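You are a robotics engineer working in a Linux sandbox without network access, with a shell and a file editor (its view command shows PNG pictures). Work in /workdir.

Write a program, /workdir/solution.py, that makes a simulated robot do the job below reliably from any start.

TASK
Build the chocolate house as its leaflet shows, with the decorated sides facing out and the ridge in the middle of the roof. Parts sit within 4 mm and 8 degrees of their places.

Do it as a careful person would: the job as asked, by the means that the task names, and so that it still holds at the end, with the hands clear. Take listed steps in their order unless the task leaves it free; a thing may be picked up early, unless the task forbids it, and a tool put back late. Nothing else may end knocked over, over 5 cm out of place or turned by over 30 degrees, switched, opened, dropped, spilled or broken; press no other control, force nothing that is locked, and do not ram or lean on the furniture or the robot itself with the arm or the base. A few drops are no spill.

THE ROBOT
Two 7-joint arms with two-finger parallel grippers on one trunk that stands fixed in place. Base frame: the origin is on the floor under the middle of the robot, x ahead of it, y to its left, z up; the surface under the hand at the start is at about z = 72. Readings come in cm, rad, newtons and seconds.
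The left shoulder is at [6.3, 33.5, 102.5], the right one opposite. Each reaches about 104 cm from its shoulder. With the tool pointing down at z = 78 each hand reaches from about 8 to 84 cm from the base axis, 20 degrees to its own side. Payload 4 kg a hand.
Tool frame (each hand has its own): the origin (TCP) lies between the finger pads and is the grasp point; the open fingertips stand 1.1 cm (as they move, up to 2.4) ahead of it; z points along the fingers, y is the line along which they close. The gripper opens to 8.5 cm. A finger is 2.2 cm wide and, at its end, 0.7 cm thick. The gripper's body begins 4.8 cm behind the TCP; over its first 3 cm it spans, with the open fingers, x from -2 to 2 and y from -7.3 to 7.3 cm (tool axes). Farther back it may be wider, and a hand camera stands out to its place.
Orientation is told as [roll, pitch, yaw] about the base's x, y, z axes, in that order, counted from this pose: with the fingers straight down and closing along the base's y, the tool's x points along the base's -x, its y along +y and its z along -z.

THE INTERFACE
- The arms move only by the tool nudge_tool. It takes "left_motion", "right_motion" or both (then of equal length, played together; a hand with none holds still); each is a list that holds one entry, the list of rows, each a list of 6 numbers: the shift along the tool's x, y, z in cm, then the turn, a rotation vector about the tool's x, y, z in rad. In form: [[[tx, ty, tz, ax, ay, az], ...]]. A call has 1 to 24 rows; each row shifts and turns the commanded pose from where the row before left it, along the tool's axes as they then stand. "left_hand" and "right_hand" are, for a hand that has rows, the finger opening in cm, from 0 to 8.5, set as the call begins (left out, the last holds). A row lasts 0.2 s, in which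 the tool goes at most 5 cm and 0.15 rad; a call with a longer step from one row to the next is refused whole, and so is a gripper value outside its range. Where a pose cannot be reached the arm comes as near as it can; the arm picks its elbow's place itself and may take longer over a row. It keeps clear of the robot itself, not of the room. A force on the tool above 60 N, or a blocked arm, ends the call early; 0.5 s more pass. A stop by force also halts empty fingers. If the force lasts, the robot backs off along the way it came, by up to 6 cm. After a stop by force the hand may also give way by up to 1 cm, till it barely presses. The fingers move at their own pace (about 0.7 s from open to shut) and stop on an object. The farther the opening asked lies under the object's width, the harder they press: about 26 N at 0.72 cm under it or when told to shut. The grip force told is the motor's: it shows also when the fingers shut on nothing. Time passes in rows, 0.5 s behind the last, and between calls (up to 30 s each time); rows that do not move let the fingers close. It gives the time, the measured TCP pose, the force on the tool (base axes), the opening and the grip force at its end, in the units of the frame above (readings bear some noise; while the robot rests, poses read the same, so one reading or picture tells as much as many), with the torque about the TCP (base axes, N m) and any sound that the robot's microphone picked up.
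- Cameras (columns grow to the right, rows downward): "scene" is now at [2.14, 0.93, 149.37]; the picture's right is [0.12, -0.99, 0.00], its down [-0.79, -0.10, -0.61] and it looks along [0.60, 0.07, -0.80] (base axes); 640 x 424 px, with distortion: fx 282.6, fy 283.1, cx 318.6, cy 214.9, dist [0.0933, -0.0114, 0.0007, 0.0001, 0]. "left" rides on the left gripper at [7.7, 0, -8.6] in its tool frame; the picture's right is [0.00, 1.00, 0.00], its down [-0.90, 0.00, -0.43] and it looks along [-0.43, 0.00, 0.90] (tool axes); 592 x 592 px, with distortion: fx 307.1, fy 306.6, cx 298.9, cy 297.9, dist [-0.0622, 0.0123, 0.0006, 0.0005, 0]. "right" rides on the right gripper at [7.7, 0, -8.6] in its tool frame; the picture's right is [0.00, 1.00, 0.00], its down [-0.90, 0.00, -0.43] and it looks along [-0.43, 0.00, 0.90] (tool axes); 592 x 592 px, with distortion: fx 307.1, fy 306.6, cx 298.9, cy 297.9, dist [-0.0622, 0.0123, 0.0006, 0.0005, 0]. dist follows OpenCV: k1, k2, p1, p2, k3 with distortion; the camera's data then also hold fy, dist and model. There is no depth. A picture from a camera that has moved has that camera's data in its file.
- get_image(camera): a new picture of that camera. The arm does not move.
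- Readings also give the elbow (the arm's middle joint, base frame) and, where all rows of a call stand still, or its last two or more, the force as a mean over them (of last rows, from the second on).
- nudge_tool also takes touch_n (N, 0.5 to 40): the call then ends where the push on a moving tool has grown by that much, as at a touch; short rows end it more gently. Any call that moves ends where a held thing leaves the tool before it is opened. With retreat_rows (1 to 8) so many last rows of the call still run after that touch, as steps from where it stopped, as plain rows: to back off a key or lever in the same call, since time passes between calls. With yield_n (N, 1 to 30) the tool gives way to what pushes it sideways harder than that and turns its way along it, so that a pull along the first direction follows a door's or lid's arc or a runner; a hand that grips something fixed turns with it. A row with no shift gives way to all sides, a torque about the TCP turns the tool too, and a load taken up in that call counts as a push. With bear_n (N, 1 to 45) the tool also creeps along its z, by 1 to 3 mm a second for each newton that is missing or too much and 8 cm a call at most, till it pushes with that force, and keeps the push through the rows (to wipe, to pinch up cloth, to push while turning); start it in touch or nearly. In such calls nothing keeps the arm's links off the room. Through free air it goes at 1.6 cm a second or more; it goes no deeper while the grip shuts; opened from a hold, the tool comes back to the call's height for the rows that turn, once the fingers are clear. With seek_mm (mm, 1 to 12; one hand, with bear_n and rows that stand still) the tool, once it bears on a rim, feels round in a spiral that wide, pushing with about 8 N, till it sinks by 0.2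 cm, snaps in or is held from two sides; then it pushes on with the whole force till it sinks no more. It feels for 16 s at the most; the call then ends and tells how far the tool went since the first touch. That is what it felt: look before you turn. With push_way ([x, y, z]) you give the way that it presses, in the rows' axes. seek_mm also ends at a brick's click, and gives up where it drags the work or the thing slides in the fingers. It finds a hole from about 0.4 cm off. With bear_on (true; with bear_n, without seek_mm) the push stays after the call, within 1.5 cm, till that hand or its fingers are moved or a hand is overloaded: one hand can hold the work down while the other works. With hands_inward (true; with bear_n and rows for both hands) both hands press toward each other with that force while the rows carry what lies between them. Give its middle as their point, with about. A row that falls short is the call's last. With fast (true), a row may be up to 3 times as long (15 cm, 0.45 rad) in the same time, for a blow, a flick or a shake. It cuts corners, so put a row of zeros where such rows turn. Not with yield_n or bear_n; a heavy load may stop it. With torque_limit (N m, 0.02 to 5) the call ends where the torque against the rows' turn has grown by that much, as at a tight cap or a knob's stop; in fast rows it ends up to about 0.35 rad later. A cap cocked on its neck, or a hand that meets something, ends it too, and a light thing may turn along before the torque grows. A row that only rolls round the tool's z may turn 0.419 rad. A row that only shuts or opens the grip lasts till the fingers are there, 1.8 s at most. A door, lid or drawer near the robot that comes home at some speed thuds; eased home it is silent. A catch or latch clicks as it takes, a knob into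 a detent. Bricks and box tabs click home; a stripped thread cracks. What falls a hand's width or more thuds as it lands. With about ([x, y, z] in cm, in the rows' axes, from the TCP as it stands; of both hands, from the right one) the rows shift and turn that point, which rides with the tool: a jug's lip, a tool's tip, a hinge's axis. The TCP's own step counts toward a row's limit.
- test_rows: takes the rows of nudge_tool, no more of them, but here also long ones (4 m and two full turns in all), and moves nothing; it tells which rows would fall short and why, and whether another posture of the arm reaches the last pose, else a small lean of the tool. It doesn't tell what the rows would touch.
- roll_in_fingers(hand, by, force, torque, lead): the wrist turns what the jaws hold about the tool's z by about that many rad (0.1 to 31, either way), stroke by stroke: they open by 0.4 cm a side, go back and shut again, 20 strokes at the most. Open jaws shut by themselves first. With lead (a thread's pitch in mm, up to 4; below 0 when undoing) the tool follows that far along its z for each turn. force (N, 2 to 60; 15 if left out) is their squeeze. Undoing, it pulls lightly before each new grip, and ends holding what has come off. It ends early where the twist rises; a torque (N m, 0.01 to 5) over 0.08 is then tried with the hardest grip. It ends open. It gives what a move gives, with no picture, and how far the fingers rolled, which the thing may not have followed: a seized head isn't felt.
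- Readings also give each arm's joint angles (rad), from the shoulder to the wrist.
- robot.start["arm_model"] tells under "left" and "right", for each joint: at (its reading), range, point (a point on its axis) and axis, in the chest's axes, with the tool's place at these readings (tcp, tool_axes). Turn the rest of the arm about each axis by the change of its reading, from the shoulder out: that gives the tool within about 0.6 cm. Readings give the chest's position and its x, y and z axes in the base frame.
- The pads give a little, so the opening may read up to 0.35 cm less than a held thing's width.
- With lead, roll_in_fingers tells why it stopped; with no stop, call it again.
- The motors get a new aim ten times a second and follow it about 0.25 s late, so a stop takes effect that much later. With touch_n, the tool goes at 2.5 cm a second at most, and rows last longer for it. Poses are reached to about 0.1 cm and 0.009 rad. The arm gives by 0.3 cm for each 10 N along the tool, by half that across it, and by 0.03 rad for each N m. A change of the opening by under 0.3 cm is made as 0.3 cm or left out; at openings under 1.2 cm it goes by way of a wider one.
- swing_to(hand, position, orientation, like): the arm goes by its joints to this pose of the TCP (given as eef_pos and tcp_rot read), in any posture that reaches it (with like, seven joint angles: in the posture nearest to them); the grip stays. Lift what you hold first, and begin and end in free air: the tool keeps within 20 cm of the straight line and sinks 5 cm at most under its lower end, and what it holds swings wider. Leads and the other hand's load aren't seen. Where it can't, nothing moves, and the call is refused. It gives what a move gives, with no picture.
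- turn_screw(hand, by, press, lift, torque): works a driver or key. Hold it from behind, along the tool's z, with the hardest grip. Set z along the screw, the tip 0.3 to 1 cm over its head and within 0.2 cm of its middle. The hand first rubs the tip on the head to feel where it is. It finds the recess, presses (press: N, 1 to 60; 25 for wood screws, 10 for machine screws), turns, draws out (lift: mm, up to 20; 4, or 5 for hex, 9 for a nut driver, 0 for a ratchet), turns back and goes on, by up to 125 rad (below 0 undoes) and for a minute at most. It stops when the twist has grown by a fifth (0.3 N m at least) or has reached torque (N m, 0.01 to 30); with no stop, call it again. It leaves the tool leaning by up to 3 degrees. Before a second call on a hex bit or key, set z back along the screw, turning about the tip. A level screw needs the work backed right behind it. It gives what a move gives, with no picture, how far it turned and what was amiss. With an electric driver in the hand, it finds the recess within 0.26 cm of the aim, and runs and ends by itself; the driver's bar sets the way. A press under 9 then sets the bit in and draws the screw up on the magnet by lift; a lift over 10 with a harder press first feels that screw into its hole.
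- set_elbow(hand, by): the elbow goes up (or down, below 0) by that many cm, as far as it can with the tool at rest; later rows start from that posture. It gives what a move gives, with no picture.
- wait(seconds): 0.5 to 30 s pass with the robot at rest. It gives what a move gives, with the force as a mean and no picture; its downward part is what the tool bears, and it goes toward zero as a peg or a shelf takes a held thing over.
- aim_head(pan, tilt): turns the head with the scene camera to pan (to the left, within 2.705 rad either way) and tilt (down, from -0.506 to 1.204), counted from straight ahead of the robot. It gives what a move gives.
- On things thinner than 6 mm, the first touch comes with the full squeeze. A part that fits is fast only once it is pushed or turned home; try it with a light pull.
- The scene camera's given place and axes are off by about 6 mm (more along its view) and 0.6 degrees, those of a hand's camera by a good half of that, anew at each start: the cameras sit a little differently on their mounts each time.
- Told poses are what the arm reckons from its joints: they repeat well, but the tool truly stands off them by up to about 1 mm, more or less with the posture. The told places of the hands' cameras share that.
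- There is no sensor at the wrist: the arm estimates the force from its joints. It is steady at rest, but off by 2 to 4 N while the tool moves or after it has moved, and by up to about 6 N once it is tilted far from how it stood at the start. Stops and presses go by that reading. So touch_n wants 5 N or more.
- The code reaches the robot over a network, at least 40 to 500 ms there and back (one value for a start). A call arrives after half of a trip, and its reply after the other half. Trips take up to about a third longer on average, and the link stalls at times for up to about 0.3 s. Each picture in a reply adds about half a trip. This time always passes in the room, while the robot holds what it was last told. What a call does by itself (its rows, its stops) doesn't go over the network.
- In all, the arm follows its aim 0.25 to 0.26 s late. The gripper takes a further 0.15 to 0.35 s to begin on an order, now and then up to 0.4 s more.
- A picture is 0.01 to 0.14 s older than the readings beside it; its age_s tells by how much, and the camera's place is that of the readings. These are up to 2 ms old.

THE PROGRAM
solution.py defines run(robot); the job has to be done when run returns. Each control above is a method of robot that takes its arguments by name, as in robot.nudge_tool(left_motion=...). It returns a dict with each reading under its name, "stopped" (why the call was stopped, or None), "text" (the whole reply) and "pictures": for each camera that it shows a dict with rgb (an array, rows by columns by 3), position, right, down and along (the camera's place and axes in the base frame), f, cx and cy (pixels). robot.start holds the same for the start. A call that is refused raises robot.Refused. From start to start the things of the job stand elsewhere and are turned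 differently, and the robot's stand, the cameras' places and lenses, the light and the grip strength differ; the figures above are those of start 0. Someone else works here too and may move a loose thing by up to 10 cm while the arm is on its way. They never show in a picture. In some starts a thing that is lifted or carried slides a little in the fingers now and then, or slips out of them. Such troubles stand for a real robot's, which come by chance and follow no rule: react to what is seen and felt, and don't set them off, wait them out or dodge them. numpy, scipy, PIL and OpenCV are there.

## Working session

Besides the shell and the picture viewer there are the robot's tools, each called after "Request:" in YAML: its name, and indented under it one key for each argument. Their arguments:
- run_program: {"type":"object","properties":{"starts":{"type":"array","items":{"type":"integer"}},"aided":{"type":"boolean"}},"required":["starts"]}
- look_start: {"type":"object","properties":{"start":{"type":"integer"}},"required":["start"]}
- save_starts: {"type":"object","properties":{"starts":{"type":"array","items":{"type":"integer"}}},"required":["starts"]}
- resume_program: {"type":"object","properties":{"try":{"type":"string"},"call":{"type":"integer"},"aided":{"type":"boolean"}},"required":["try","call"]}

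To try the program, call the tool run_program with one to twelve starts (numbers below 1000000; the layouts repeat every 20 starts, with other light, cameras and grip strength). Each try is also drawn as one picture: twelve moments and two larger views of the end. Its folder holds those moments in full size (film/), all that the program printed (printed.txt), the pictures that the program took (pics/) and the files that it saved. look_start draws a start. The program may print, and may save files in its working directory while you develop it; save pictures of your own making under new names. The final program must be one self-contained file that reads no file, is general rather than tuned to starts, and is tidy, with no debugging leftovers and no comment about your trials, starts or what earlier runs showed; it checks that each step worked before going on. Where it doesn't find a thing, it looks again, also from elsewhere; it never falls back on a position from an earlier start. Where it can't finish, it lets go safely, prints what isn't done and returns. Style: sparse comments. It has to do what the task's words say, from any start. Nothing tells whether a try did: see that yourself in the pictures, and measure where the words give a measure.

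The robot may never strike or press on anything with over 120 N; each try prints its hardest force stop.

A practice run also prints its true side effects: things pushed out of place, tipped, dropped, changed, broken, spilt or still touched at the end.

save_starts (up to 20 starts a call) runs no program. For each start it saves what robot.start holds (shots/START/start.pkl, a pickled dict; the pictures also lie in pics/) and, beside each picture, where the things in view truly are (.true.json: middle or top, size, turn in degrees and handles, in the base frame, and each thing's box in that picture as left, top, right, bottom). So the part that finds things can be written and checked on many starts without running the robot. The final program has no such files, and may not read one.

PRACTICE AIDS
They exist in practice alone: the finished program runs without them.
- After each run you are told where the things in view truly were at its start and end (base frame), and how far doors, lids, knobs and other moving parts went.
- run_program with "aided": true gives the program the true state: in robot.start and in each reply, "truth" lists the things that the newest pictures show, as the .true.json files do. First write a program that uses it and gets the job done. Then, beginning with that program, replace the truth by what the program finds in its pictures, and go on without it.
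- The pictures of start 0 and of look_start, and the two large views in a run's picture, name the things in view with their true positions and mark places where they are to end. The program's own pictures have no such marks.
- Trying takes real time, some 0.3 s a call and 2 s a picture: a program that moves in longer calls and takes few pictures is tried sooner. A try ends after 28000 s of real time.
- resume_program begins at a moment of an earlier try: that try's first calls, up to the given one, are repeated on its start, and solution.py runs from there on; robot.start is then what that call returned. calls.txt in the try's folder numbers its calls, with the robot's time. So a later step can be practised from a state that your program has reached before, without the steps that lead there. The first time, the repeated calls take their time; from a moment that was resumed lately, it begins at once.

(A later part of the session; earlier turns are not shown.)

```bash
cd /workdir; for s in 2013 2016 2077; do echo == $s; grep -n "TROUBLE\|TAKE#.*tree\|PUT#.*tree\|FOUND tree\|DONE tree" runs/051_start$s/log.txt | head -24 | cut -c1-230; done
```

```text
== 2013
894:[252 567s] TAKE#764 tree left cost 1.1 lean 0  at [36.93 20.01 73.59] grip [-0.04  0.26  3.05] [ 0.02 -0.14 -0.99] [-0.99 -0.16 -0.  ] q [ 0.18  0.66 -0.17  2.12  0.02  0.47  2.39] -> [ 0.43  0.8  -0.11  1.72 -0.05  0.54  0.94
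923:[263 610s] PUT#782 tree base [-8.2 -2.6  0. ] q [ 0.43  0.8  -0.11  1.72 -0.05  0.54  0.94] FACE 0.27
930:[269 622s] TROUBLE in travel the tree slipped out of the fingers
1000:[283 679s] FOUND tree [62.55  7.23 73.53] [ 0.04 -0.17  0.98] [ 0.27 -0.95 -0.17] TRUE off [0.05 0.03 0.03] yaw 86.0/16 tilt 100/100
1002:[283 679s] TAKE#850 tree left cost 1.7 lean 0  at [61.78  9.93 74.03] grip [0.29 1.85 0.12] [-0.14 -0.86  0.5 ] [-0.99  0.16  0.  ] q [ 0.14  1.   -0.12  1.31 -0.37  0.82  1.28] -> [ 0.14  1.   -0.12  1.31 -0.37  0.82  1.28]
1023:[293 725s] TAKE#866 tree right cost 5.1 lean 0 meet at [61.75  9.94 75.47] grip [-0.26  0.04  3.05] [ 0.14 -0.02 -0.99] [-0.16 -0.99 -0.  ] q [ 0.05  1.   -0.17  1.41 -0.95  1.44  0.2 ] -> [ 0.31  0.75 -0.12  1.81 -0.08  0.51
1054:[306 755s] PUT#889 tree base [ 8.2 -2.6  0. ] q [ 0.31  0.75 -0.12  1.81 -0.08  0.51  1.1 ] FACE 0.02
1199:[346 832s] DONE tree TRUE off [0.04 0.01 0.06] yaw -1.0/91 tilt 0/0
1201:[346 832s] TAKE#1023 tree left cost 1.2 lean 0  at [42.41 13.59 73.55] grip [ 0.04 -0.26  3.05] [-0.02  0.14 -0.99] [-0.99 -0.16 -0.  ] q [ 0.52  0.68 -0.07  2.06  0.47  0.36  1.72] -> [ 0.5   0.79 -0.01  1.73 -0.19  0.55 -2.
1249:[356 864s] PUT#1061 tree base [-8.2 -2.6  0. ] q [ 0.5   0.79 -0.01  1.73 -0.19  0.55 -2.09] FACE 0.26
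1256:[362 878s] TROUBLE in travel the tree slipped out of the fingers
1325:[375 938s] FOUND tree [51.49 10.53 73.5 ] [-0.23 -0.02  0.97] [-0.78  0.6  -0.17] TRUE off [-0.01  0.03 -0.  ] yaw -125.0/-126 tilt 100/100
1327:[375 938s] TAKE#1129 tree left cost 13.8 lean 0  at [53.71  8.81 73.98] grip [-0.24  1.51  2.89] [ 0.14 -0.86 -0.5 ] [0.99 0.16 0.  ] q [ 0.23  0.85 -0.13  2.28  0.22 -0.65  0.15] -> [ 1.17  1.08 -0.1   2.2   1.58  1.14 -0.16
1346:[384 983s] PUT#1140 tree roof holder [ 5.2 -8.5  0. ] q [ 1.17  1.08 -0.1   2.2   1.58  1.14 -0.16] FACE 0.78
1367:[390 997s] TROUBLE in put the tree has slid in the fingers
1376:[394 1008s] TROUBLE in advance there is no grip for the tree
1378:[394 1008s] TROUBLE in advance there is no grip for the tree
1483:[399 1052s] TROUBLE in advance there is no grip for the tree
1493:[404 1088s] TROUBLE in advance there is no grip for the tree
1495:[404 1088s] TROUBLE in advance there is no grip for the tree
1497:[404 1088s] TROUBLE in advance there is no grip for the tree
1504:[406 1120s] TROUBLE in advance there is no grip for the tree
1653:[419 1198s] TROUBLE in advance there is no grip for the tree
1655:[419 1198s] TROUBLE in advance there is no grip for the tree
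== 2016
835:[257 565s] TAKE#705 tree left cost 1.2 lean 0  at [36.57 16.89 73.55] grip [-0.04  0.26  3.05] [ 0.02 -0.14 -0.99] [-0.99 -0.16 -0.  ] q [ 0.3   0.68 -0.17  2.07  0.08  0.52  2.56] -> [ 0.56  1.   -0.08  1.21 -0.04  0.84  0.84
863:[269 609s] PUT#721 tree base [ 8.2 -2.6  0. ] q [ 0.56  1.   -0.08  1.21 -0.04  0.84  0.84] FACE 0.28
870:[275 620s] TROUBLE in travel the tree slipped out of the fingers
939:[288 680s] FOUND tree [38.53  1.06 73.52] [-0.9   0.38  0.22] [-0.42 -0.89 -0.18] TRUE off [0.03 0.06 0.02] yaw -22.0/-63 tilt 100/100
941:[288 680s] TAKE#789 tree left cost 5.3 lean 0  at [39.72  3.6  74.03] grip [1.51 0.24 2.73] [-0.7  -0.11 -0.71] [ 0.16 -0.99 -0.  ] q [ 1.2   1.24  0.06  1.21  0.57  1.49 -2.56] -> [ 0.24  0.99 -0.14  1.67 -1.42  0.58 -0.73]
962:[299 730s] PUT#800 tree base [ 8.2 -2.6  0. ] q [ 0.24  0.99 -0.14  1.67 -1.42  0.58 -0.73] FACE 0.21
1062:[330 787s] DONE tree TRUE off [0.11 0.19 0.09] yaw -1.0/89 tilt 0/0
1064:[330 787s] TAKE#893 tree right cost 1.9 lean 0  at [39.64  8.92 73.56] grip [0.26 0.04 3.05] [-0.14 -0.02 -0.99] [-0.16  0.99  0.  ] q [ 0.75  0.83 -0.13  1.63 -0.01  0.58  0.81] -> [ 0.07  0.84 -0.09  1.59 -0.11  0.71  1.66]
1093:[343 827s] PUT#909 tree base [-8.2 -2.6  0. ] q [ 0.07  0.84 -0.09  1.59 -0.11  0.71  1.66] FACE 0.49
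1100:[349 842s] TROUBLE in travel the tree slipped out of the fingers
1172:[363 901s] FOUND tree [ 56.96 -23.34  77.23] [-0.38 -0.92  0.01] [0.01 0.01 1.  ] TRUE off [ 0.06 -0.04 -0.07] yaw -90.0/157 tilt 0/1
1174:[363 901s] TAKE#979 tree right cost 0.9 lean 0  at [ 56.94 -23.36  74.38] grip [0.04 0.26 3.05] [-0.02 -0.14 -0.99] [-0.99  0.16  0.  ] q [ 0.08  0.79 -0.07  1.69 -0.09  0.58  0.97] -> [ 0.08  0.83 -0.09  1.65 -0.12  0.63  1.
1194:[373 946s] PUT#990 tree base [-8.2 -2.6  0. ] q [ 0.08  0.83 -0.09  1.65 -0.12  0.63  1.36] FACE 0.28
1635:[498 1154s] TROUBLE in put the tree does not go in
1644:[502 1161s] PUT#1404 tree roof holder [ 5.2 -8.5  0. ] q [ 0.74  0.87 -0.14  1.49 -0.01  0.81  1.76] FACE 0.67
1697:[520 1213s] DONE tree TRUE off [ 0.03  0.1  -0.  ] yaw -3.0/-95 tilt 0/0
1699:[520 1213s] TAKE#1450 tree right cost 1.9 lean 0  at [39.63  8.9  73.55] grip [0.26 0.04 3.05] [-0.14 -0.02 -0.99] [-0.16  0.99  0.  ] q [ 0.75  0.83 -0.13  1.64 -0.01  0.58  0.82] -> [ 0.07  0.85 -0.09  1.59 -0.12  0.72  1.6
1725:[530 1242s] PUT#1466 tree base [-8.2 -2.6  0. ] q [ 0.07  0.85 -0.09  1.59 -0.12  0.72  1.69] FACE 0.49
1976:[605 1373s] DONE tree TRUE off [ 0.1  -0.05  0.01] yaw 0.0/-90 tilt 0/0
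== 2077
733:[247 482s] TAKE#610 tree left cost 1.0 lean 0  at [34.6  30.9  73.62] grip [-0.09  0.55  3.29] [ 0.04 -0.26 -0.97] [0.99 0.16 0.  ] q [ 0.08  0.68 -0.01  2.12  0.05  0.61  0.04] -> [ 0.37  0.8  -0.06  1.76 -0.41  0.52 -1.62]
758:[256 507s] PUT#626 tree base [-8.2 -2.6  0. ] q [ 0.37  0.8  -0.06  1.76 -0.41  0.52 -1.62] FACE 0.40
765:[262 518s] TROUBLE in travel the tree slipped out of the fingers
837:[278 585s] FOUND tree [50.85 33.47 73.54] [-0.12 -0.19 -0.97] [ 0.48  0.85 -0.23] TRUE off [-0.15 -0.03  0.04] yaw 71.0/-30 tilt 104/103
839:[278 585s] TAKE#694 tree left cost 3.9 lean 0  at [49.48 31.06 74.2 ] grip [-0.24 -1.51  2.73] [ 0.11  0.7  -0.71] [-0.99  0.16  0.  ] q [-0.56  1.29 -0.27  1.18 -0.41  1.48  2.71] -> [ 0.03  1.01 -0.12  1.62 -0.87  0.93 -0.68
854:[285 622s] TROUBLE in take the left hand touched something
930:[302 689s] FOUND tree [50.83 33.48 73.52] [0.13 0.19 0.97] [ 0.48  0.85 -0.23] TRUE off [-0.17 -0.02  0.02] yaw 71.0/150 tilt 104/103
932:[302 689s] TAKE#768 tree left cost 5.9 lean 0  at [49.47 31.07 74.18] grip [0.24 1.51 2.73] [-0.11 -0.7  -0.71] [ 0.99 -0.16 -0.  ] q [-0.56  1.29 -0.27  1.17 -0.41  1.5   2.71] -> [ 0.03  1.01 -0.12  1.61 -0.86  0.94 -0.68]
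947:[309 723s] TROUBLE in take the left hand touched something
1018:[324 785s] FOUND tree [50.86 33.5  73.54] [-0.09 -0.22 -0.97] [ 0.48  0.85 -0.23] TRUE off [-0.14 -0.    0.04] yaw 71.0/-29 tilt 104/103
1020:[324 785s] TAKE#837 tree left cost 8.2 lean 0  at [49.49 31.08 74.2 ] grip [-0.24 -1.51  2.73] [ 0.11  0.7  -0.71] [-0.99  0.16  0.  ] q [-0.59  1.3  -0.31  1.2  -0.4   1.45  2.74] -> [ 0.03  1.01 -0.12  1.61 -0.86  0.94 -0.6
1036:[332 823s] TROUBLE in take the left hand touched something
1107:[347 884s] FOUND tree [50.85 33.49 73.56] [0.07 0.23 0.97] [ 0.48  0.84 -0.23] TRUE off [-0.15 -0.01  0.06] yaw 71.0/151 tilt 104/104
1109:[347 884s] TAKE#906 tree left cost 10.1 lean 0  at [49.48 31.08 74.23] grip [-0.24  1.51  2.73] [ 0.11 -0.7  -0.71] [0.99 0.16 0.  ] q [-0.42  1.35 -0.16  0.97 -0.4   1.7   2.5 ] -> [ 0.02  0.93 -0.11  1.88 -1.26  0.74 -0.5 ]
1130:[358 928s] PUT#917 tree base [-8.2 -2.6  0. ] q [ 0.02  0.93 -0.11  1.88 -1.26  0.74 -0.5 ] FACE 0.60
1193:[375 959s] DONE tree TRUE off [-0.14 -0.01  0.12] yaw 81.0/-9 tilt 0/0
1195:[375 959s] TAKE#978 tree left cost 1.2 lean 0  at [35.8  22.54 73.56] grip [-0.04  0.26  3.05] [ 0.02 -0.14 -0.99] [0.99 0.16 0.  ] q [ 0.29  0.65 -0.04  2.14  0.01  0.49 -0.15] -> [ 0.84  1.05 -0.05  1.1   0.15  1.11  0.63]
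1222:[386 989s] PUT#994 tree base [ 8.2 -2.6  0. ] q [ 0.84  1.05 -0.05  1.1   0.15  1.11  0.63] FACE 0.44
1231:[394 1006s] TROUBLE in travel the tree slipped out of the fingers
1297:[404 1052s] FOUND tree [29.92 -3.3  73.53] [ 0.18  0.81 -0.56] [-0.98  0.08 -0.2 ] TRUE off [0.02 0.   0.03] yaw -77.0/101 tilt 100/101
1299:[404 1052s] TAKE#1062 tree right cost 7.5 lean 0  at [32.7  -3.54 74.1 ] grip [ 1.33 -1.33  2.28] [-0.61  0.61 -0.5 ] [0.71 0.71 0.  ] q [ 1.21  0.93 -0.28  2.43  1.97  1.02 -0.4 ] -> [-0.1   1.23 -0.18  1.32 -0.64  1.36  2.5
1318:[413 1083s] PUT#1073 tree base [ 8.2 -2.6  0. ] q [-0.1   1.23 -0.18  1.32 -0.64  1.36  2.57] FACE 0.66
1490:[483 1189s] DONE tree TRUE off [ 0.   -0.02 -0.01] yaw 170.0/-9 tilt 0/1
```

View /workdir/runs/051_start2013/film.png

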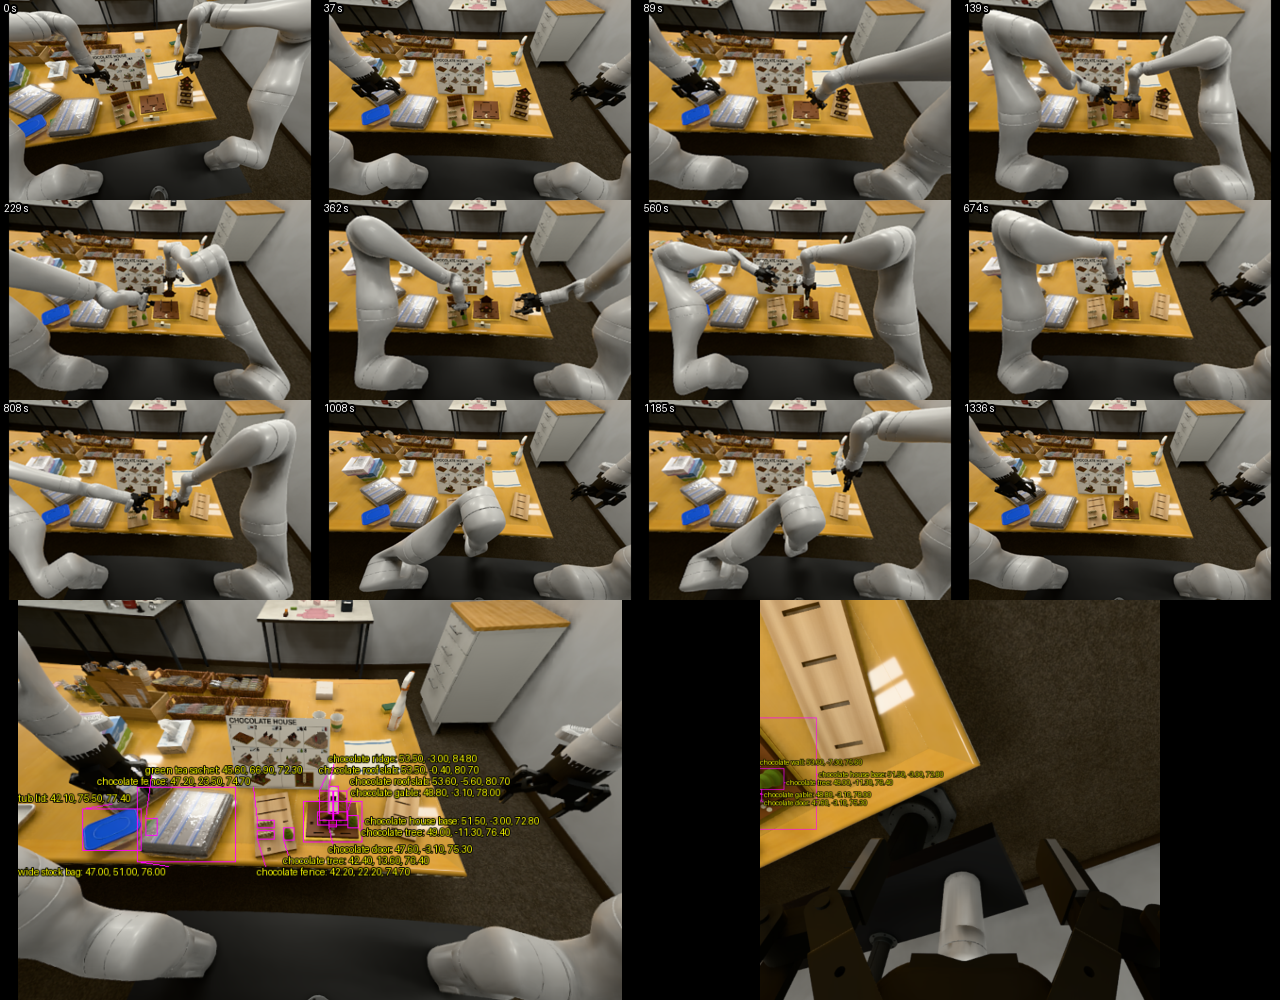

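```bash
cd /workdir && sed -n 1725,1976p runs/051_start2016/log.txt | grep "HOLD#\|stopped\|DONE" | cut -c1-170 | sed 's/ q \[.*\] w/ w/' ; echo; sed -n 1318,1490p runs/051_start2077/log.txt | grep "HOLD#\|stopped\|DONE" | cut -c1-150 | sed 's/ q \[.*\] w/ w/'
```

```text
[536 1258s]  HOLD#1478  [-0.04  0.01  0.06] [-0.4  0.5  0. ] TRUE off [ 0.04 -0.07 -0.07] yaw 0.0/-90 tilt 0/1
[539 1264s]  HOLD#1486  [-0.19 -0.03  0.06] [-0.  -0.3  0. ] TRUE off [ 0.06 -0.13 -0.2 ] yaw 0.0/-90 tilt 0/0
[541 1272s]     nudge r 7 [ 56.64 -21.99  77.52] d [ 0.03  0.07 -1.27] err [0.01 0.04 0.74] 0.3 w 3.48 F [0.2, 1.0, 0.8] sto
[544 1273s]  HOLD#1500  [0.05 0.01 0.03] [0.5 0.1 0. ] TRUE off [ 0.05 -0.09 -0.19] yaw 1.0/-90 tilt 0/1
[546 1279s]     nudge r 7 [ 56.67 -22.13  77.39] d [ 0.    0.09 -1.23] err [ 0.03 -0.03  0.62] 0.2 w 3.48 F [1.8, -1.4, 0.8]
[549 1280s]  HOLD#1508  [ 0.03 -0.01  0.01] [-0.2 -0.   0. ] TRUE off [ 0.1  -0.19 -0.17] yaw 1.0/-90 tilt 1/0
[552 1286s]  HOLD#1522  [-0.02  0.02 -0.04] [ 0.2 -0.   0. ] TRUE off [ 0.08 -0.09 -0.2 ] yaw 4.0/-86 tilt 0/0
[554 1292s]     nudge r 7 [ 56.59 -22.16  77.35] d [-0.05  0.07 -1.29] err [-0.02 -0.08  0.61] 0.3 w 3.48 F [0.4, 0.9, 0.8] 
[557 1294s]  HOLD#1536  [ 0.   -0.03  0.01] [-0.5  0.1 -0. ] TRUE off [ 0.06 -0.17 -0.11] yaw 4.0/-86 tilt 1/1
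[560 1299s]  HOLD#1550  [ 0.01 -0.01  0.02] [ 0.1 -0.1  0. ] TRUE off [ 0.04 -0.09 -0.18] yaw -3.0/-93 tilt 0/1
[562 1306s]     nudge r 7 [ 56.62 -22.16  77.34] d [-0.    0.02 -1.23] err [-0.05 -0.06  0.6 ] 0.4 w 3.48 F [-0.2, 0.4, -0.6
[565 1307s]  HOLD#1564  [-0.01 -0.01 -0.04] [ 0.1 -0.   0. ] TRUE off [ 0.06 -0.16 -0.21] yaw -3.0/-93 tilt 0/0
[568 1312s]  HOLD#1578  [ 0.03  0.   -0.  ] [ 0.1 -0.   0. ] TRUE off [ 0.01 -0.09 -0.18] yaw -6.0/-97 tilt 0/0
[570 1318s]     nudge r 6 [ 56.62 -22.12  77.41] d [ 0.02  0.02 -1.15] err [-0.02 -0.03  0.69] 0.2 w 3.48 F [0.7, -1.6, -0.6
[573 1319s]  HOLD#1586  [-0.03  0.02 -0.01] [ 0.1 -0.1  0. ] TRUE off [-0.02 -0.13 -0.14] yaw -6.0/-97 tilt 1/0
[576 1325s]  HOLD#1600  [0.03 0.02 0.03] [-0.1  0.1  0. ] TRUE off [ 0.04 -0.12 -0.14] yaw 1.0/-90 tilt 0/1
[578 1331s]     nudge r 7 [ 56.69 -22.2   77.4 ] d [ 0.   -0.   -1.28] err [0.04 0.05 0.66] 0.4 w 3.48 F [0.2, 0.7, 0.6] sto
[581 1332s]  HOLD#1608  [ 0.03 -0.02  0.03] [-0.1  0.1 -0. ] TRUE off [ 0.07 -0.16 -0.2 ] yaw 1.0/-90 tilt 0/1
[584 1337s]  HOLD#1622  [-0.02 -0.   -0.02] [0.  0.2 0. ] TRUE off [ 0.04 -0.13 -0.22] yaw 1.0/-90 tilt 0/0
[586 1344s]     nudge r 7 [ 56.66 -21.9   77.52] d [ 0.01 -0.03 -1.35] err [-0.02  0.03  0.78] 0.2 w 3.48 F [1.4, -0.2, 0.8]
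[589 1345s]  HOLD#1636  [ 0.02 -0.    0.01] [-0.1  0.1  0. ] TRUE off [ 0.05 -0.06 -0.18] yaw 1.0/-90 tilt 0/1
[591 1352s]     nudge r 7 [ 56.8  -22.09  77.53] d [-0.02  0.05 -1.26] err [-0.03  0.02  0.77] 0.4 w 3.48 F [-0.3, -0.8, -0.
[594 1353s]  HOLD#1650  [-0.   -0.   -0.02] [-0.4  0.2 -0. ] TRUE off [ 0.12 -0.14 -0.14] yaw 0.0/-90 tilt 0/1
[597 1358s]  HOLD#1664  [-0.02 -0.01 -0.03] [-0.1  0.1 -0. ] TRUE off [ 0.1  -0.13 -0.12] yaw 0.0/-90 tilt 1/0
[601 1365s]  HOLD#1678  [0.03 0.   0.05] [0.1 0.5 0. ] TRUE off [ 0.06 -0.08 -0.16] yaw 1.0/-90 tilt 1/1
[605 1373s] DONE tree TRUE off [ 0.1  -0.05  0.01] yaw 0.0/-90 tilt 0/0

[420 1100s]  HOLD#1085  [ 0.06 -0.05 -0.1 ] [-1.   0.9 -0. ] TRUE off [-0.05  0.07 -0.21] yaw 165.0/-10 tilt 2/1
[423 1107s]  HOLD#1099  [ 0.04 -0.02 -0.01] [-0.2  0.3 -0. ] TRUE off [ 0.01  0.07 -0.13] yaw 165.0/-10 tilt 2/1
[425 1112s]     nudge r 7 [ 47.93 -11.92  76.4 ] d [-0.01  0.05 -1.29] err [-0.02 -0.02  0.67] 0.2 w 3.5
[428 1113s]  HOLD#1107  [0.02 0.02 0.01] [-0.2  0.5 -0. ] TRUE off [-0.09  0.03 -0.14] yaw 166.0/-9 tilt 1/1
[430 1119s]     nudge r 7 [ 47.92 -11.88  76.41] d [ 0.01  0.03 -1.25] err [-0.05  0.05  0.68] 0.1 w 3.5
[433 1120s]  HOLD#1115  [-0.01 -0.    0.04] [-0.2  0.3 -0. ] TRUE off [-0.05  0.   -0.1 ] yaw 166.0/-10 tilt 1/1
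[435 1125s]     nudge r 7 [ 48.16 -11.88  76.56] d [-0.02 -0.01 -1.21] err [0.04 0.04 0.86] 0.4 w 3.52 F
[438 1126s]  HOLD#1123  [ 0.01  0.01 -0.03] [-0.3 -0.1 -0. ] TRUE off [-0.02  0.05 -0.11] yaw 166.0/-10 tilt 1/0
[441 1130s]  HOLD#1131  [-0.01 -0.01  0.  ] [-0.1  0.2 -0. ] TRUE off [-0.03  0.   -0.12] yaw 166.0/-10 tilt 1/1
[443 1135s]     nudge r 7 [ 47.8  -11.94  76.54] d [-0.01 -0.02 -1.28] err [-0.02 -0.05  0.8 ] 0.2 w 3.5
[446 1136s]  HOLD#1139  [ 0.02 -0.01  0.03] [-0.3 -0.2 -0. ] TRUE off [-0.01  0.06 -0.1 ] yaw 166.0/-10 tilt 1/1
[448 1142s]     nudge r 6 [ 47.97 -11.84  76.39] d [ 0.05  0.03 -1.15] err [-0.03 -0.07  0.67] 0.4 w 3.5
[451 1142s]  HOLD#1147  [ 0.02  0.   -0.03] [-0.1 -0.1  0. ] TRUE off [-0.03  0.05 -0.05] yaw 166.0/-10 tilt 1/1
[453 1148s]     nudge r 7 [ 47.97 -11.86  76.42] d [-0.02 -0.06 -1.21] err [0.03 0.16 0.75] 0.3 w 3.52 F
[456 1149s]  HOLD#1155  [ 0.01 -0.   -0.  ] [-0.3  0.4 -0. ] TRUE off [-0.01  0.06 -0.09] yaw 167.0/-10 tilt 0/1
[459 1153s]  HOLD#1163  [-0.02  0.   -0.  ] [ 0.1 -0.   0. ] TRUE off [-0.01  0.09 -0.05] yaw 167.0/-10 tilt 1/1
[461 1159s]     nudge r 7 [ 48.17 -11.69  76.59] d [ 0.02 -0.07 -1.3 ] err [0.01 0.05 0.93] 0.4 w 3.52 F
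[464 1160s]  HOLD#1171  [-0.03  0.   -0.01] [-0.2 -0.3 -0. ] TRUE off [-0.04  0.03 -0.11] yaw 167.0/-9 tilt 1/1
[467 1163s]  HOLD#1179  [-0.01 -0.02  0.03] [-0.1  0.2 -0. ] TRUE off [-0.03  0.01 -0.15] yaw 167.0/-9 tilt 1/1
[469 1169s]     nudge r 7 [ 48.15 -12.12  76.56] d [ 0.08  0.04 -1.28] err [ 0.03 -0.05  0.86] 0.1 w 3.5
[472 1170s]  HOLD#1187  [-0.01  0.02  0.01] [-0.   0.3  0. ] TRUE off [-0.04  0.09 -0.08] yaw 167.0/-9 tilt 1/1
[475 1174s]  HOLD#1201  [ 0.02  0.02 -0.02] [ 0.1 -0.3  0. ] TRUE off [-0.06  0.07 -0.11] yaw 167.0/-10 tilt 1/1
[477 1180s]     nudge r 6 [ 47.93 -11.79  75.92] d [-0.03 -0.01 -1.18] err [ 0.07 -0.08  0.2 ] 0.3 w 3.5
[479 1180s]  HOLD#1209  [ 0.06 -0.02 -0.05] [-0.2  0.1 -0. ] TRUE off [-0.04  0.05 -0.05] yaw 167.0/-9 tilt 1/0
[483 1189s] DONE tree TRUE off [ 0.   -0.02 -0.01] yaw 170.0/-9 tilt 0/1
```

```bash
cd /workdir && sed -n 846,854p runs/051_start2077/log.txt | cut -c1-260; grep -n "def postures" -A22 src/*.py; grep -n "class Thing" -A48 src/a_geom.py; grep -n "def strange" -A14 src/b_vision.py; grep -n "def front_edge" -A14 src/b_vision.py
```

```text
[281 617s] POSTED True
[282 617s]  fit#698 [108] 0.60 tree 59/90 | spot [ 0.07 -0.03 -0.02] [-0.   0.  -0.4]
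[282 617s]  fit#699 [108] 0.59 tree 58/90 | spot [ 0.07 -0.05 -0.05] [-0.   0.  -0.4]
[282 617s]  fit#700 [108] 0.63 tree 62/90 | spot [-0.    0.01  0.01] [-0.  0. -0.]
[282 617s] LEANING 0.00 tree TRUE off [-0.09 -0.07 -0.  ] yaw 71.0/-30 tilt 104/103
[283 619s]     nudge l 3 [52.03 36.54 80.87] d [ 0.05 -0.02 -4.01] err [0.06 0.02 0.06] 0.2 q [-0.6   1.23 -0.32  1.08 -0.37  1.63  2.63] w 4.93 F [0.0, -2.1, 1.6] 
[284 621s]     nudge l 9 [52.05 36.4  77.82] d [-0.02 -0.03 -4.06] err [ 0.04 -0.11  1.01] 0.5 q [-0.59  1.29 -0.32  1.06 -0.35  1.6   2.65] w 4.93 F [1.0, 0.1, 6.2] stopped in row 9 (left hand): the force on the tool changed by as much as was asked; the comma
[285 622s]     nudge l 4 [51.98 36.57 79.27] d [-0.01  0.07  1.52] err [-0.06  0.1  -0.07] 0.5 q [-0.6   1.27 -0.33  1.07 -0.36  1.62  2.64] w 4.93 F [-1.3, 0.3, 2.9] 
[285 622s] TROUBLE in take the left hand touched something
src/a_geom.py:279:def postures(shape, fallen):
src/a_geom.py-280-    """Ways in which a thing can be on a flat top, with its middle over the origin."""
src/a_geom.py-281-    ups = [up for up in product((-1, 0, 1), repeat=3) if 0 < np.abs(up).sum() < 3] if fallen else [Z]
src/a_geom.py-282-    turns = [frame(Rot.align_vectors(Z, unit(np.array(up)))[0].as_matrix()) for up in ups]
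src/a_geom.py-283-    return [shift(*-apply(T, shape.centre)[:2], -apply(T, shape.corners)[:, 2].min()) @ T for T in turns]
src/a_geom.py-284-
src/a_geom.py-285-
src/a_geom.py-286-def fingertip(opening):
src/a_geom.py-287-    """How far the fingertips stand ahead of the TCP."""
src/a_geom.py-288-    return np.sqrt(5.715 ** 2 - (opening / 2 - 0.49) ** 2) - 3.2
src/a_geom.py-289-
src/a_geom.py-290-
src/a_geom.py-291-@lru_cache(maxsize=None)
src/a_geom.py-292-def gripper(opening):
src/a_geom.py-293-    y, z = opening / 2, fingertip(opening)
src/a_geom.py-294-    elbow = (6.0 + 0.08 * opening, -5.4 - 0.26 * opening)
src/a_geom.py-295-    links = [
src/a_geom.py-296-        (1.1, [(y, z), (y + 0.7, z), (y, z - 3.75), (y + 0.7, z - 3.75)]),
src/a_geom.py-297-        (0.75, [(y + 0.7, z - 0.6), (y + 1.3, z - 0.7), (y + 0.7, z - 3.9), (y + 1.5, z - 3.9)]),
src/a_geom.py-298-        (1.6, [(y + 0.1, z - 3.95), (y + 1.9, z - 3.95), (y + 3.2, z - 5.0), (y + 2.6, z - 6.0), (y + 0.1, z - 5.3)]),
src/a_geom.py-299-        (1.95, [(y + 0.1, z - 5.0), (y + 1.5, z - 5.0), (0.6, -7.7), (2.0, -8.3)]),
src/a_geom.py-300-        (1.9, [(y + 2.0, z - 5.6), (y + 3.2, z - 5.0), (elbow[0] + 0.6, elbow[1]), (elbow[0], elbow[1] - 1.0),
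src/a_geom.py-301-               (elbow[0] - 0.8, elbow[1])]),
313:class Thing:
314-    """Something with a pose relative to what carries it. The robot keeps its berth from it, and pushes it
315-    by no more than its leeway."""
316-
317-    def __init__(self, name, local, parent=None, shape=None, berth=0.0):
318-        self.name, self.local, self.parent = name, local, parent
319-        self.shape = shape or SHAPES.get(name)
320-        self.berth, self.leeway = berth, 3.5
321-        self.lost, self.tried, self.pushed = False, [], np.zeros(3)
322-
323-    @property
324-    def pose(self):
325-        return self.local if self.parent is None else self.parent.pose @ self.local
326-
327-    def set_down(self, pose):
328-        """The thing lies at the pose from now on, on a spot of the table of its own."""
329-        self.parent = Thing("spot", spot(*apply(pose, self.shape.centre)[:2], z=TABLE_Z))
330-        self.local = inv(self.parent.local) @ pose
331-
332-    @property
333-    def loose(self):
334-        return self.root.name == "spot"
335-
336-    @property
337-    def root(self):
338-        return self if self.parent is None else self.parent.root
339-
340-    @property
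341-    def middle(self):
342-        return apply(self.pose, self.shape.centre)
343-
344-    def rides_on(self, other):
345-        return self is other or (self.parent is not None and self.parent.rides_on(other))
346-
347-
348-def trace(bodies, origin, rays):
349-    """What each ray meets among the (shape, pose) bodies: index, depth, material and normal."""
350-    depth = np.where(rays[:, 2] < -0.02, (TABLE_Z - origin[2]) / np.minimum(rays[:, 2], -0.02), 1e4)
351-    material = np.where(depth < 1e4, TABLE, UNKNOWN)
352-    index, normal = np.full(len(rays), -1), np.tile(Z, (len(rays), 1))
353-    for k, (shape, T) in enumerate(bodies):
354-        to = apply(T, shape.centre) - origin
355-        near = np.nonzero(to @ to - np.maximum(rays @ to, 0) ** 2 < shape.radius ** 2)[0]
356-        for i in np.array_split(near, len(near) // 4000 + 1) if len(near) else []:
357-            t, m, n = shape.cast(apply(inv(T), origin), rays[i] @ T[:3, :3])
358-            hit = t < depth[i]
359-            i = i[hit]
360-            depth[i], material[i], index[i], normal[i] = t[hit], m[hit], k, n[hit] @ T[:3, :3].T
361-    return index, depth, material, normal
334:    def strange(self, P, most=0.2):
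335-        """Whether clutter or the floor shows under the points, in place of the table or the known things."""
336-        pixels = np.rint(self.picture.project(P * (1, 1, 0) + TABLE_Z * Z)).astype(int)
337-        return not self.picture.shows(pixels).all() or self.foreign[pixels[:, 1], pixels[:, 0]].mean() > most
338-
339-    def front_edge(self, point):
340-        """The x at which the table ends between the point and the robot."""
341-        ends = [next((x for x in np.arange(point[0] - 10, 10, -1) if self.strange(np.linspace((x - 5, y, 0), (x, y, 0), 6), 0.9)), 10)
342-                for y in point[1] + np.arange(-12, 13, 4)]
343-        return np.median(ends)
344-
345-    def discount(self, earlier):
346-        """Explains away the clutter that an earlier view from about the same place shows alike."""
347-        if norm(self.eye - earlier.eye) < 5:
348-            rays = self.picture.rays(np.dstack(np.indices(self.bare.shape)[::-1])).reshape(self.tones.shape)
339:    def front_edge(self, point):
340-        """The x at which the table ends between the point and the robot."""
341-        ends = [next((x for x in np.arange(point[0] - 10, 10, -1) if self.strange(np.linspace((x - 5, y, 0), (x, y, 0), 6), 0.9)), 10)
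342-                for y in point[1] + np.arange(-12, 13, 4)]
343-        return np.median(ends)
344-
345-    def discount(self, earlier):
346-        """Explains away the clutter that an earlier view from about the same place shows alike."""
347-        if norm(self.eye - earlier.eye) < 5:
348-            rays = self.picture.rays(np.dstack(np.indices(self.bare.shape)[::-1])).reshape(self.tones.shape)
349-            pixels = earlier.picture.project(self.eye + rays * self.depth.clip(0, 300)[..., None]).astype(np.float32)
350-            before = cv2.remap(np.dstack([earlier.tones, earlier.bare]), pixels, None, cv2.INTER_LINEAR)
351-            self.plain += 0.1 * before[..., 3] * (norm(self.tones - before[..., :3], axis=-1) < 1)
352-
353-    def scorer(self, bodies, pose, count):
```

```bash
cd /workdir && head -c 700 runs/049_start1800/calls.txt; echo; for d in runs/04[89]_*; do echo -n "$(basename $d | sed 's/.*start//'):$(grep -c 'touch_n.\{0,3\}6' $d/calls.txt) "; done; echo; grep -l "seek_mm\|yield_n\|bear_n" runs/*/calls.txt | head; grep -h "touch_n.\{0,3\}6" runs/049_start1800/calls.txt | head -3 | cut -c1-300
```

```text
1 1.4 s nudge_tool
2 6.8 s nudge_tool
3 11.3 s nudge_tool
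4 12.2 s nudge_tool
5 17.6 s nudge_tool
6 21.6 s nudge_tool
7 22.8 s aim_head
8 22.9 s get_image
9 26.8 s aim_head
10 26.9 s get_image
11 31.7 s aim_head
12 31.8 s get_image
13 35.3 s aim_head
14 35.4 s get_image
15 38.0 s aim_head
16 38.1 s get_image
17 44.4 s nudge_tool
18 44.5 s get_image
19 50.4 s nudge_tool
20 50.5 s get_image
21 54.4 s nudge_tool
22 57.2 s swing_to
23 57.3 s get_image
24 58.7 s nudge_tool
25 62.8 s nudge_tool
26 67.5 s nudge_tool
27 67.7 s get_image
28 73.8 s nudge_tool
29 74.0 s get_image
30 77.4 s nudge_tool
31 77.5 s get_image
32 78.9 s nudge_tool
33 84.9 s nudge_tool
34 86.1 s aim_head
35 86.2 s get_image
36
1610:0 1631:0 1652:0 1673:0 1694:0 1715:0 1736:0 1757:0 1778:0 1799:0 1800:0 1821:0 1842:0 1863:0 1884:0 1905:0 1926:0 1947:0 1968:0 1989:0 
```

```bash
cd /workdir && cat > g81.py <<'E'
import glob,re,collections,sys
S=collections.defaultdict(list)
for f in sorted(glob.glob('runs/*/log.txt')):
    if int(f[5:8])<int(sys.argv[1]): continue
    cur=None;found=set()
    for l in open(f):
        m=re.search(r'PUT#\d+ (wall|gable|door|roof slab|ridge|tree|fence) (base|roof holder|wall holder)',l)
        if 'slipped' in l: found.add(re.search('the (.*) slipped',l)[1])
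        if m: cur=[m[1],0,[]]
        elif cur and 'stopped in row' in l and 'force on the tool changed' in l:
            e=re.search(r'err \[(.*?)\]',l)[1].split();
            if float(e[2])>.35: cur[1]+=1;cur[2].append(float(e[2]))
        elif cur and ('DONE' in l or 'does not go in' in l):
            S[cur[0],cur[0] in found].append(cur[1]);
            if cur[1]>2: print(f[5:-8],cur,cur[0] in found)
            if 'DONE' in l: found.discard(cur[0])
            cur=None
for k,v in sorted(S.items()): print(k,len(v),sorted(collections.Counter(v).items()))
E
python3 g81.py 30 | cut -c1-200
```

```text
030_start71 ['tree', 10, [0.86, 0.85, 0.83, 0.82, 0.86, 0.88, 0.84, 0.83, 0.84, 0.85]] False
030_start71 ['tree', 10, [0.84, 0.79, 0.86, 0.82, 0.79, 0.74, 0.78, 0.78, 0.73, 0.74]] False
030_start71 ['tree', 10, [2.1, 2.12, 2.12, 2.08, 2.12, 2.09, 2.08, 2.09, 2.0, 2.11]] False
030_start71 ['tree', 10, [0.76, 0.82, 0.82, 0.75, 0.83, 0.75, 0.81, 0.73, 0.66, 0.85]] False
031_start71 ['tree', 7, [0.51, 0.52, 0.51, 0.48, 0.46, 0.42, 0.39]] False
031_start71 ['tree', 10, [0.94, 0.9, 0.9, 0.9, 0.92, 0.74, 0.77, 0.89, 0.52, 0.91]] False
031_start71 ['tree', 10, [0.87, 0.87, 0.86, 0.86, 0.9, 0.84, 0.86, 0.88, 0.81, 0.84]] False
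031_start71 ['tree', 10, [0.82, 0.85, 0.83, 0.87, 0.91, 0.94, 0.68, 0.76, 0.82, 0.83]] False
031_start71 ['tree', 10, [0.84, 0.84, 0.81, 0.81, 0.78, 0.77, 0.82, 0.79, 0.79, 0.71]] False
031_start71 ['tree', 10, [0.82, 0.86, 0.8, 0.83, 0.82, 0.82, 0.79, 0.83, 0.88, 0.7]] False
050_start2003 ['tree', 4, [0.74, 0.73, 0.68, 0.79]] True
050_start2031 ['tree', 4, [0.65, 0.65, 0.65, 0.65]] True
050_start2077 ['tree', 12, [0.69, 0.67, 0.66, 0.69, 0.83, 0.7, 0.83, 0.85, 0.85, 0.94, 0.86, 0.85]] True
051_start2009 ['tree', 3, [0.77, 0.62, 0.79]] True
051_start2013 ['tree', 3, [0.68, 0.56, 0.68]] True
051_start2016 ['tree', 16, [0.79, 0.75, 0.77, 0.74, 0.81, 0.66, 0.72, 0.76, 0.72, 0.7, 0.74, 0.72, 0.76, 0.73, 0.73, 0.71]] True
051_start2016 ['tree', 8, [0.74, 0.62, 0.61, 0.6, 0.69, 0.66, 0.78, 0.77]] False
051_start2020 ['gable', 3, [0.58, 0.5, 0.71]] False
051_start2077 ['tree', 8, [0.67, 0.68, 0.86, 0.8, 0.67, 0.75, 0.93, 0.86]] True
('door', False) 20 [(0, 17), (2, 3)]
('door', True) 2 [(0, 2)]
('fence', False) 35 [(0, 33), (1, 1), (2, 1)]
('fence', True) 5 [(0, 5)]
('gable', False) 39 [(0, 37), (1, 1), (3, 1)]
('gable', True) 3 [(0, 3)]
('ridge', False) 22 [(0, 22)]
('roof slab', False) 30 [(0, 30)]
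('roof slab', True) 14 [(0, 14)]
('tree', False) 38 [(0, 24), (1, 2), (2, 1), (7, 1), (8, 1), (10, 9)]
('tree', True) 16 [(0, 5), (2, 4), (3, 2), (4, 2), (8, 1), (12, 1), (16, 1)]
('wall', False) 38 [(0, 38)]
('wall', True) 5 [(0, 5)]
```

```bash
cd /workdir && sed -n 1,22p src/a_geom.py; grep -n "class Shape" -A42 src/a_geom.py; grep -n "^def gap" -A24 src/a_geom.py; grep -n "class Colours" -A32 src/b_vision.py
```

```text
"""Builds the chocolate house: finds the parts by fitting their models to the camera pictures,
plans a grip and a way for each, and sets it into its place. Lengths are in cm."""
from collections import Counter
from contextlib import suppress
from copy import copy
from functools import lru_cache
from itertools import cycle, islice, product

import cv2
import numpy as np
from numpy.linalg import inv, norm
from scipy.linalg import eigh
from scipy.ndimage import gaussian_filter, gaussian_filter1d
from scipy.optimize import least_squares
from scipy.spatial import ConvexHull
from scipy.spatial.transform import Rotation as Rot

TABLE_Z = 72.0
TAB, SHOULDER = 0.8, 0.13
EMPTY = 0.25  # fingers closer than this hold nothing
X, Y, Z = np.eye(3)
DOWN = np.diag([-1.0, 1.0, -1.0])
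112:class Shape:
113-    """A union of convex solids, each given as (material, corner points)."""
114-
115-    def __init__(self, solids, spacing=0.4):
116-        planes, points, tangents = [], [], []
117-        for _, V in solids:
118-            V = np.asarray(V, float)
119-            hull = ConvexHull(V)
120-            faces = hull.equations[np.unique(hull.equations.round(4) + 0.0, axis=0, return_index=True)[1]]
121-            planes.append(faces)
122-            V = V[hull.vertices]
123-            on = abs(V @ faces[:, :3].T + faces[:, 3]) < 1e-4
124-            for i, j in zip(*np.nonzero(np.triu(on.astype(int) @ on.T >= 2, 1))):
125-                length = norm(V[j] - V[i])
126-                if length > 0.25:
127-                    n = max(1, round(length / spacing))
128-                    points.append(V[i] + ((np.arange(n) + 0.5) / n)[:, None] * (V[j] - V[i]))
129-                    tangents.append(np.tile((V[j] - V[i]) / length, (n, 1)))
130-        self.hulls = [(faces, np.min(V, 0), np.max(V, 0)) for faces, (_, V) in zip(planes, solids)]
131-        self.materials = np.array([m for m, _ in solids])
132-        self.planes = np.vstack(planes)
133-        self.owner = np.repeat(np.arange(len(planes)), [len(p) for p in planes])
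134-        self.starts = np.searchsorted(self.owner, np.arange(len(planes)))
135-        self.points, self.tangents = np.vstack(points), np.vstack(tangents)
136-        self.corners = np.vstack([V for _, V in solids])
137-        self.skin = np.vstack([self.corners, self.points[::2]])
138-        self.low, self.high = self.corners.min(0), self.corners.max(0)
139-        self.centre = (self.low + self.high) / 2
140-        self.radius = norm(self.corners - self.centre, axis=1).max()
141-
142-    def cast(self, origin, rays):
143-        """Depth, material and normal where each ray first meets the shape."""
144-        along = rays @ self.planes[:, :3].T
145-        along[along == 0] = 1e-12
146-        t = -(self.planes[:, :3] @ origin + self.planes[:, 3]) / along
147-        entering = np.where(along < 0, t, -np.inf)
148-        enter = np.maximum.reduceat(entering, self.starts, axis=1)
149-        leave = np.minimum.reduceat(np.where(along > 0, t, np.inf), self.starts, axis=1)
150-        enter[(enter > leave) | (enter < 0.5)] = np.inf
151-        solid = enter.argmin(1)
152-        face = np.where(self.owner == solid[:, None], entering, -np.inf).argmax(1)
153-        return enter.min(1), self.materials[solid], self.planes[face, :3]
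154-
364:def gap(a, poses, b, B, limit):
365-    """The least clearance, up to limit, between shape a at any of the poses and shape b at pose B."""
366-    T = inv(B) @ np.reshape(poses, (-1, 4, 4))
367-    centres = spread_over(T, a.centre[None])
368-    T = T[norm(centres - centres.clip(b.low, b.high), axis=1) < a.radius + limit]
369-    if not len(T):
370-        return limit
371-    return min(b.distance(spread_over(T, a.skin), limit), a.distance(spread_over(undone(T), b.skin), limit))
372-
373-
374-def clearance(bodies, obstacles, limit):
375-    """The least clearance, up to limit, of the (shape, poses) bodies from the table and the obstacles."""
376-    for shape, poses in bodies:
377-        limit = min(limit, spread_over(np.reshape(poses, (-1, 4, 4)), shape.corners)[:, 2].min() - TABLE_Z)
378-        for thing in obstacles:
379-            if limit > 0:
380-                limit = gap(shape, poses, thing.shape, thing.pose, limit + thing.berth) - thing.berth
381-    return limit
312:class Colours:
313-    """Tells how much better a picture's colours fit the scene with one more thing in it."""
314-
315-    def __init__(self, picture, scene):
316-        self.picture, self.eye = picture, picture.pose[:3, 3]
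317-        rgb = cv2.GaussianBlur(picture.rgb, (0, 0), 0.7)
318-        rows, columns = np.indices(rgb.shape[:2])
319-        grid = np.stack([columns, rows], -1)[::3, ::3] + 1.0
320-        _, self.depth, material, normal = (a.reshape(*grid.shape[:2], *a.shape[1:])[rows // 3, columns // 3]
321-                                           for a in picture.meets(scene, picture.rays(grid)))
322-        self.bare = material == TABLE
323-        table, gain = exposure(rgb, self.bare)
324-        self.tones, self.white = tone(rgb * gain), 255 * gain
325-        cells = tuple(np.moveaxis((self.tones - self.tones.min((0, 1))).astype(int), -1, 0))
326-        counts = np.zeros([c.max() + 1 for c in cells])
327-        np.add.at(counts, cells, 1 / rows.size)
328-        glare = self.bare * np.clip(np.maximum(rgb[..., 1] * gain[1] - 195, rgb.min(2) - 215) / 30, 0, 1)
329-        self.foreign = self.bare & ~table & (glare < 0.5)
330-        self.plain = (0.3 * gaussian_filter(counts, 0.7)[cells] + 0.0005 + 0.02 * glare + 0.015 * (material == PAPER)
331-                      + 0.7 * likelihood(self.tones, material, normal, self.white) * (material < ROBOT))
332-        self.gains, self.known = np.zeros((len(LIT), 3, *rows.shape), np.float32), set()
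333-
334-    def strange(self, P, most=0.2):
335-        """Whether clutter or the floor shows under the points, in place of the table or the known things."""
336-        pixels = np.rint(self.picture.project(P * (1, 1, 0) + TABLE_Z * Z)).astype(int)
337-        return not self.picture.shows(pixels).all() or self.foreign[pixels[:, 1], pixels[:, 0]].mean() > most
338-
339-    def front_edge(self, point):
340-        """The x at which the table ends between the point and the robot."""
341-        ends = [next((x for x in np.arange(point[0] - 10, 10, -1) if self.strange(np.linspace((x - 5, y, 0), (x, y, 0), 6), 0.9)), 10)
342-                for y in point[1] + np.arange(-12, 13, 4)]
343-        return np.median(ends)
344-
```

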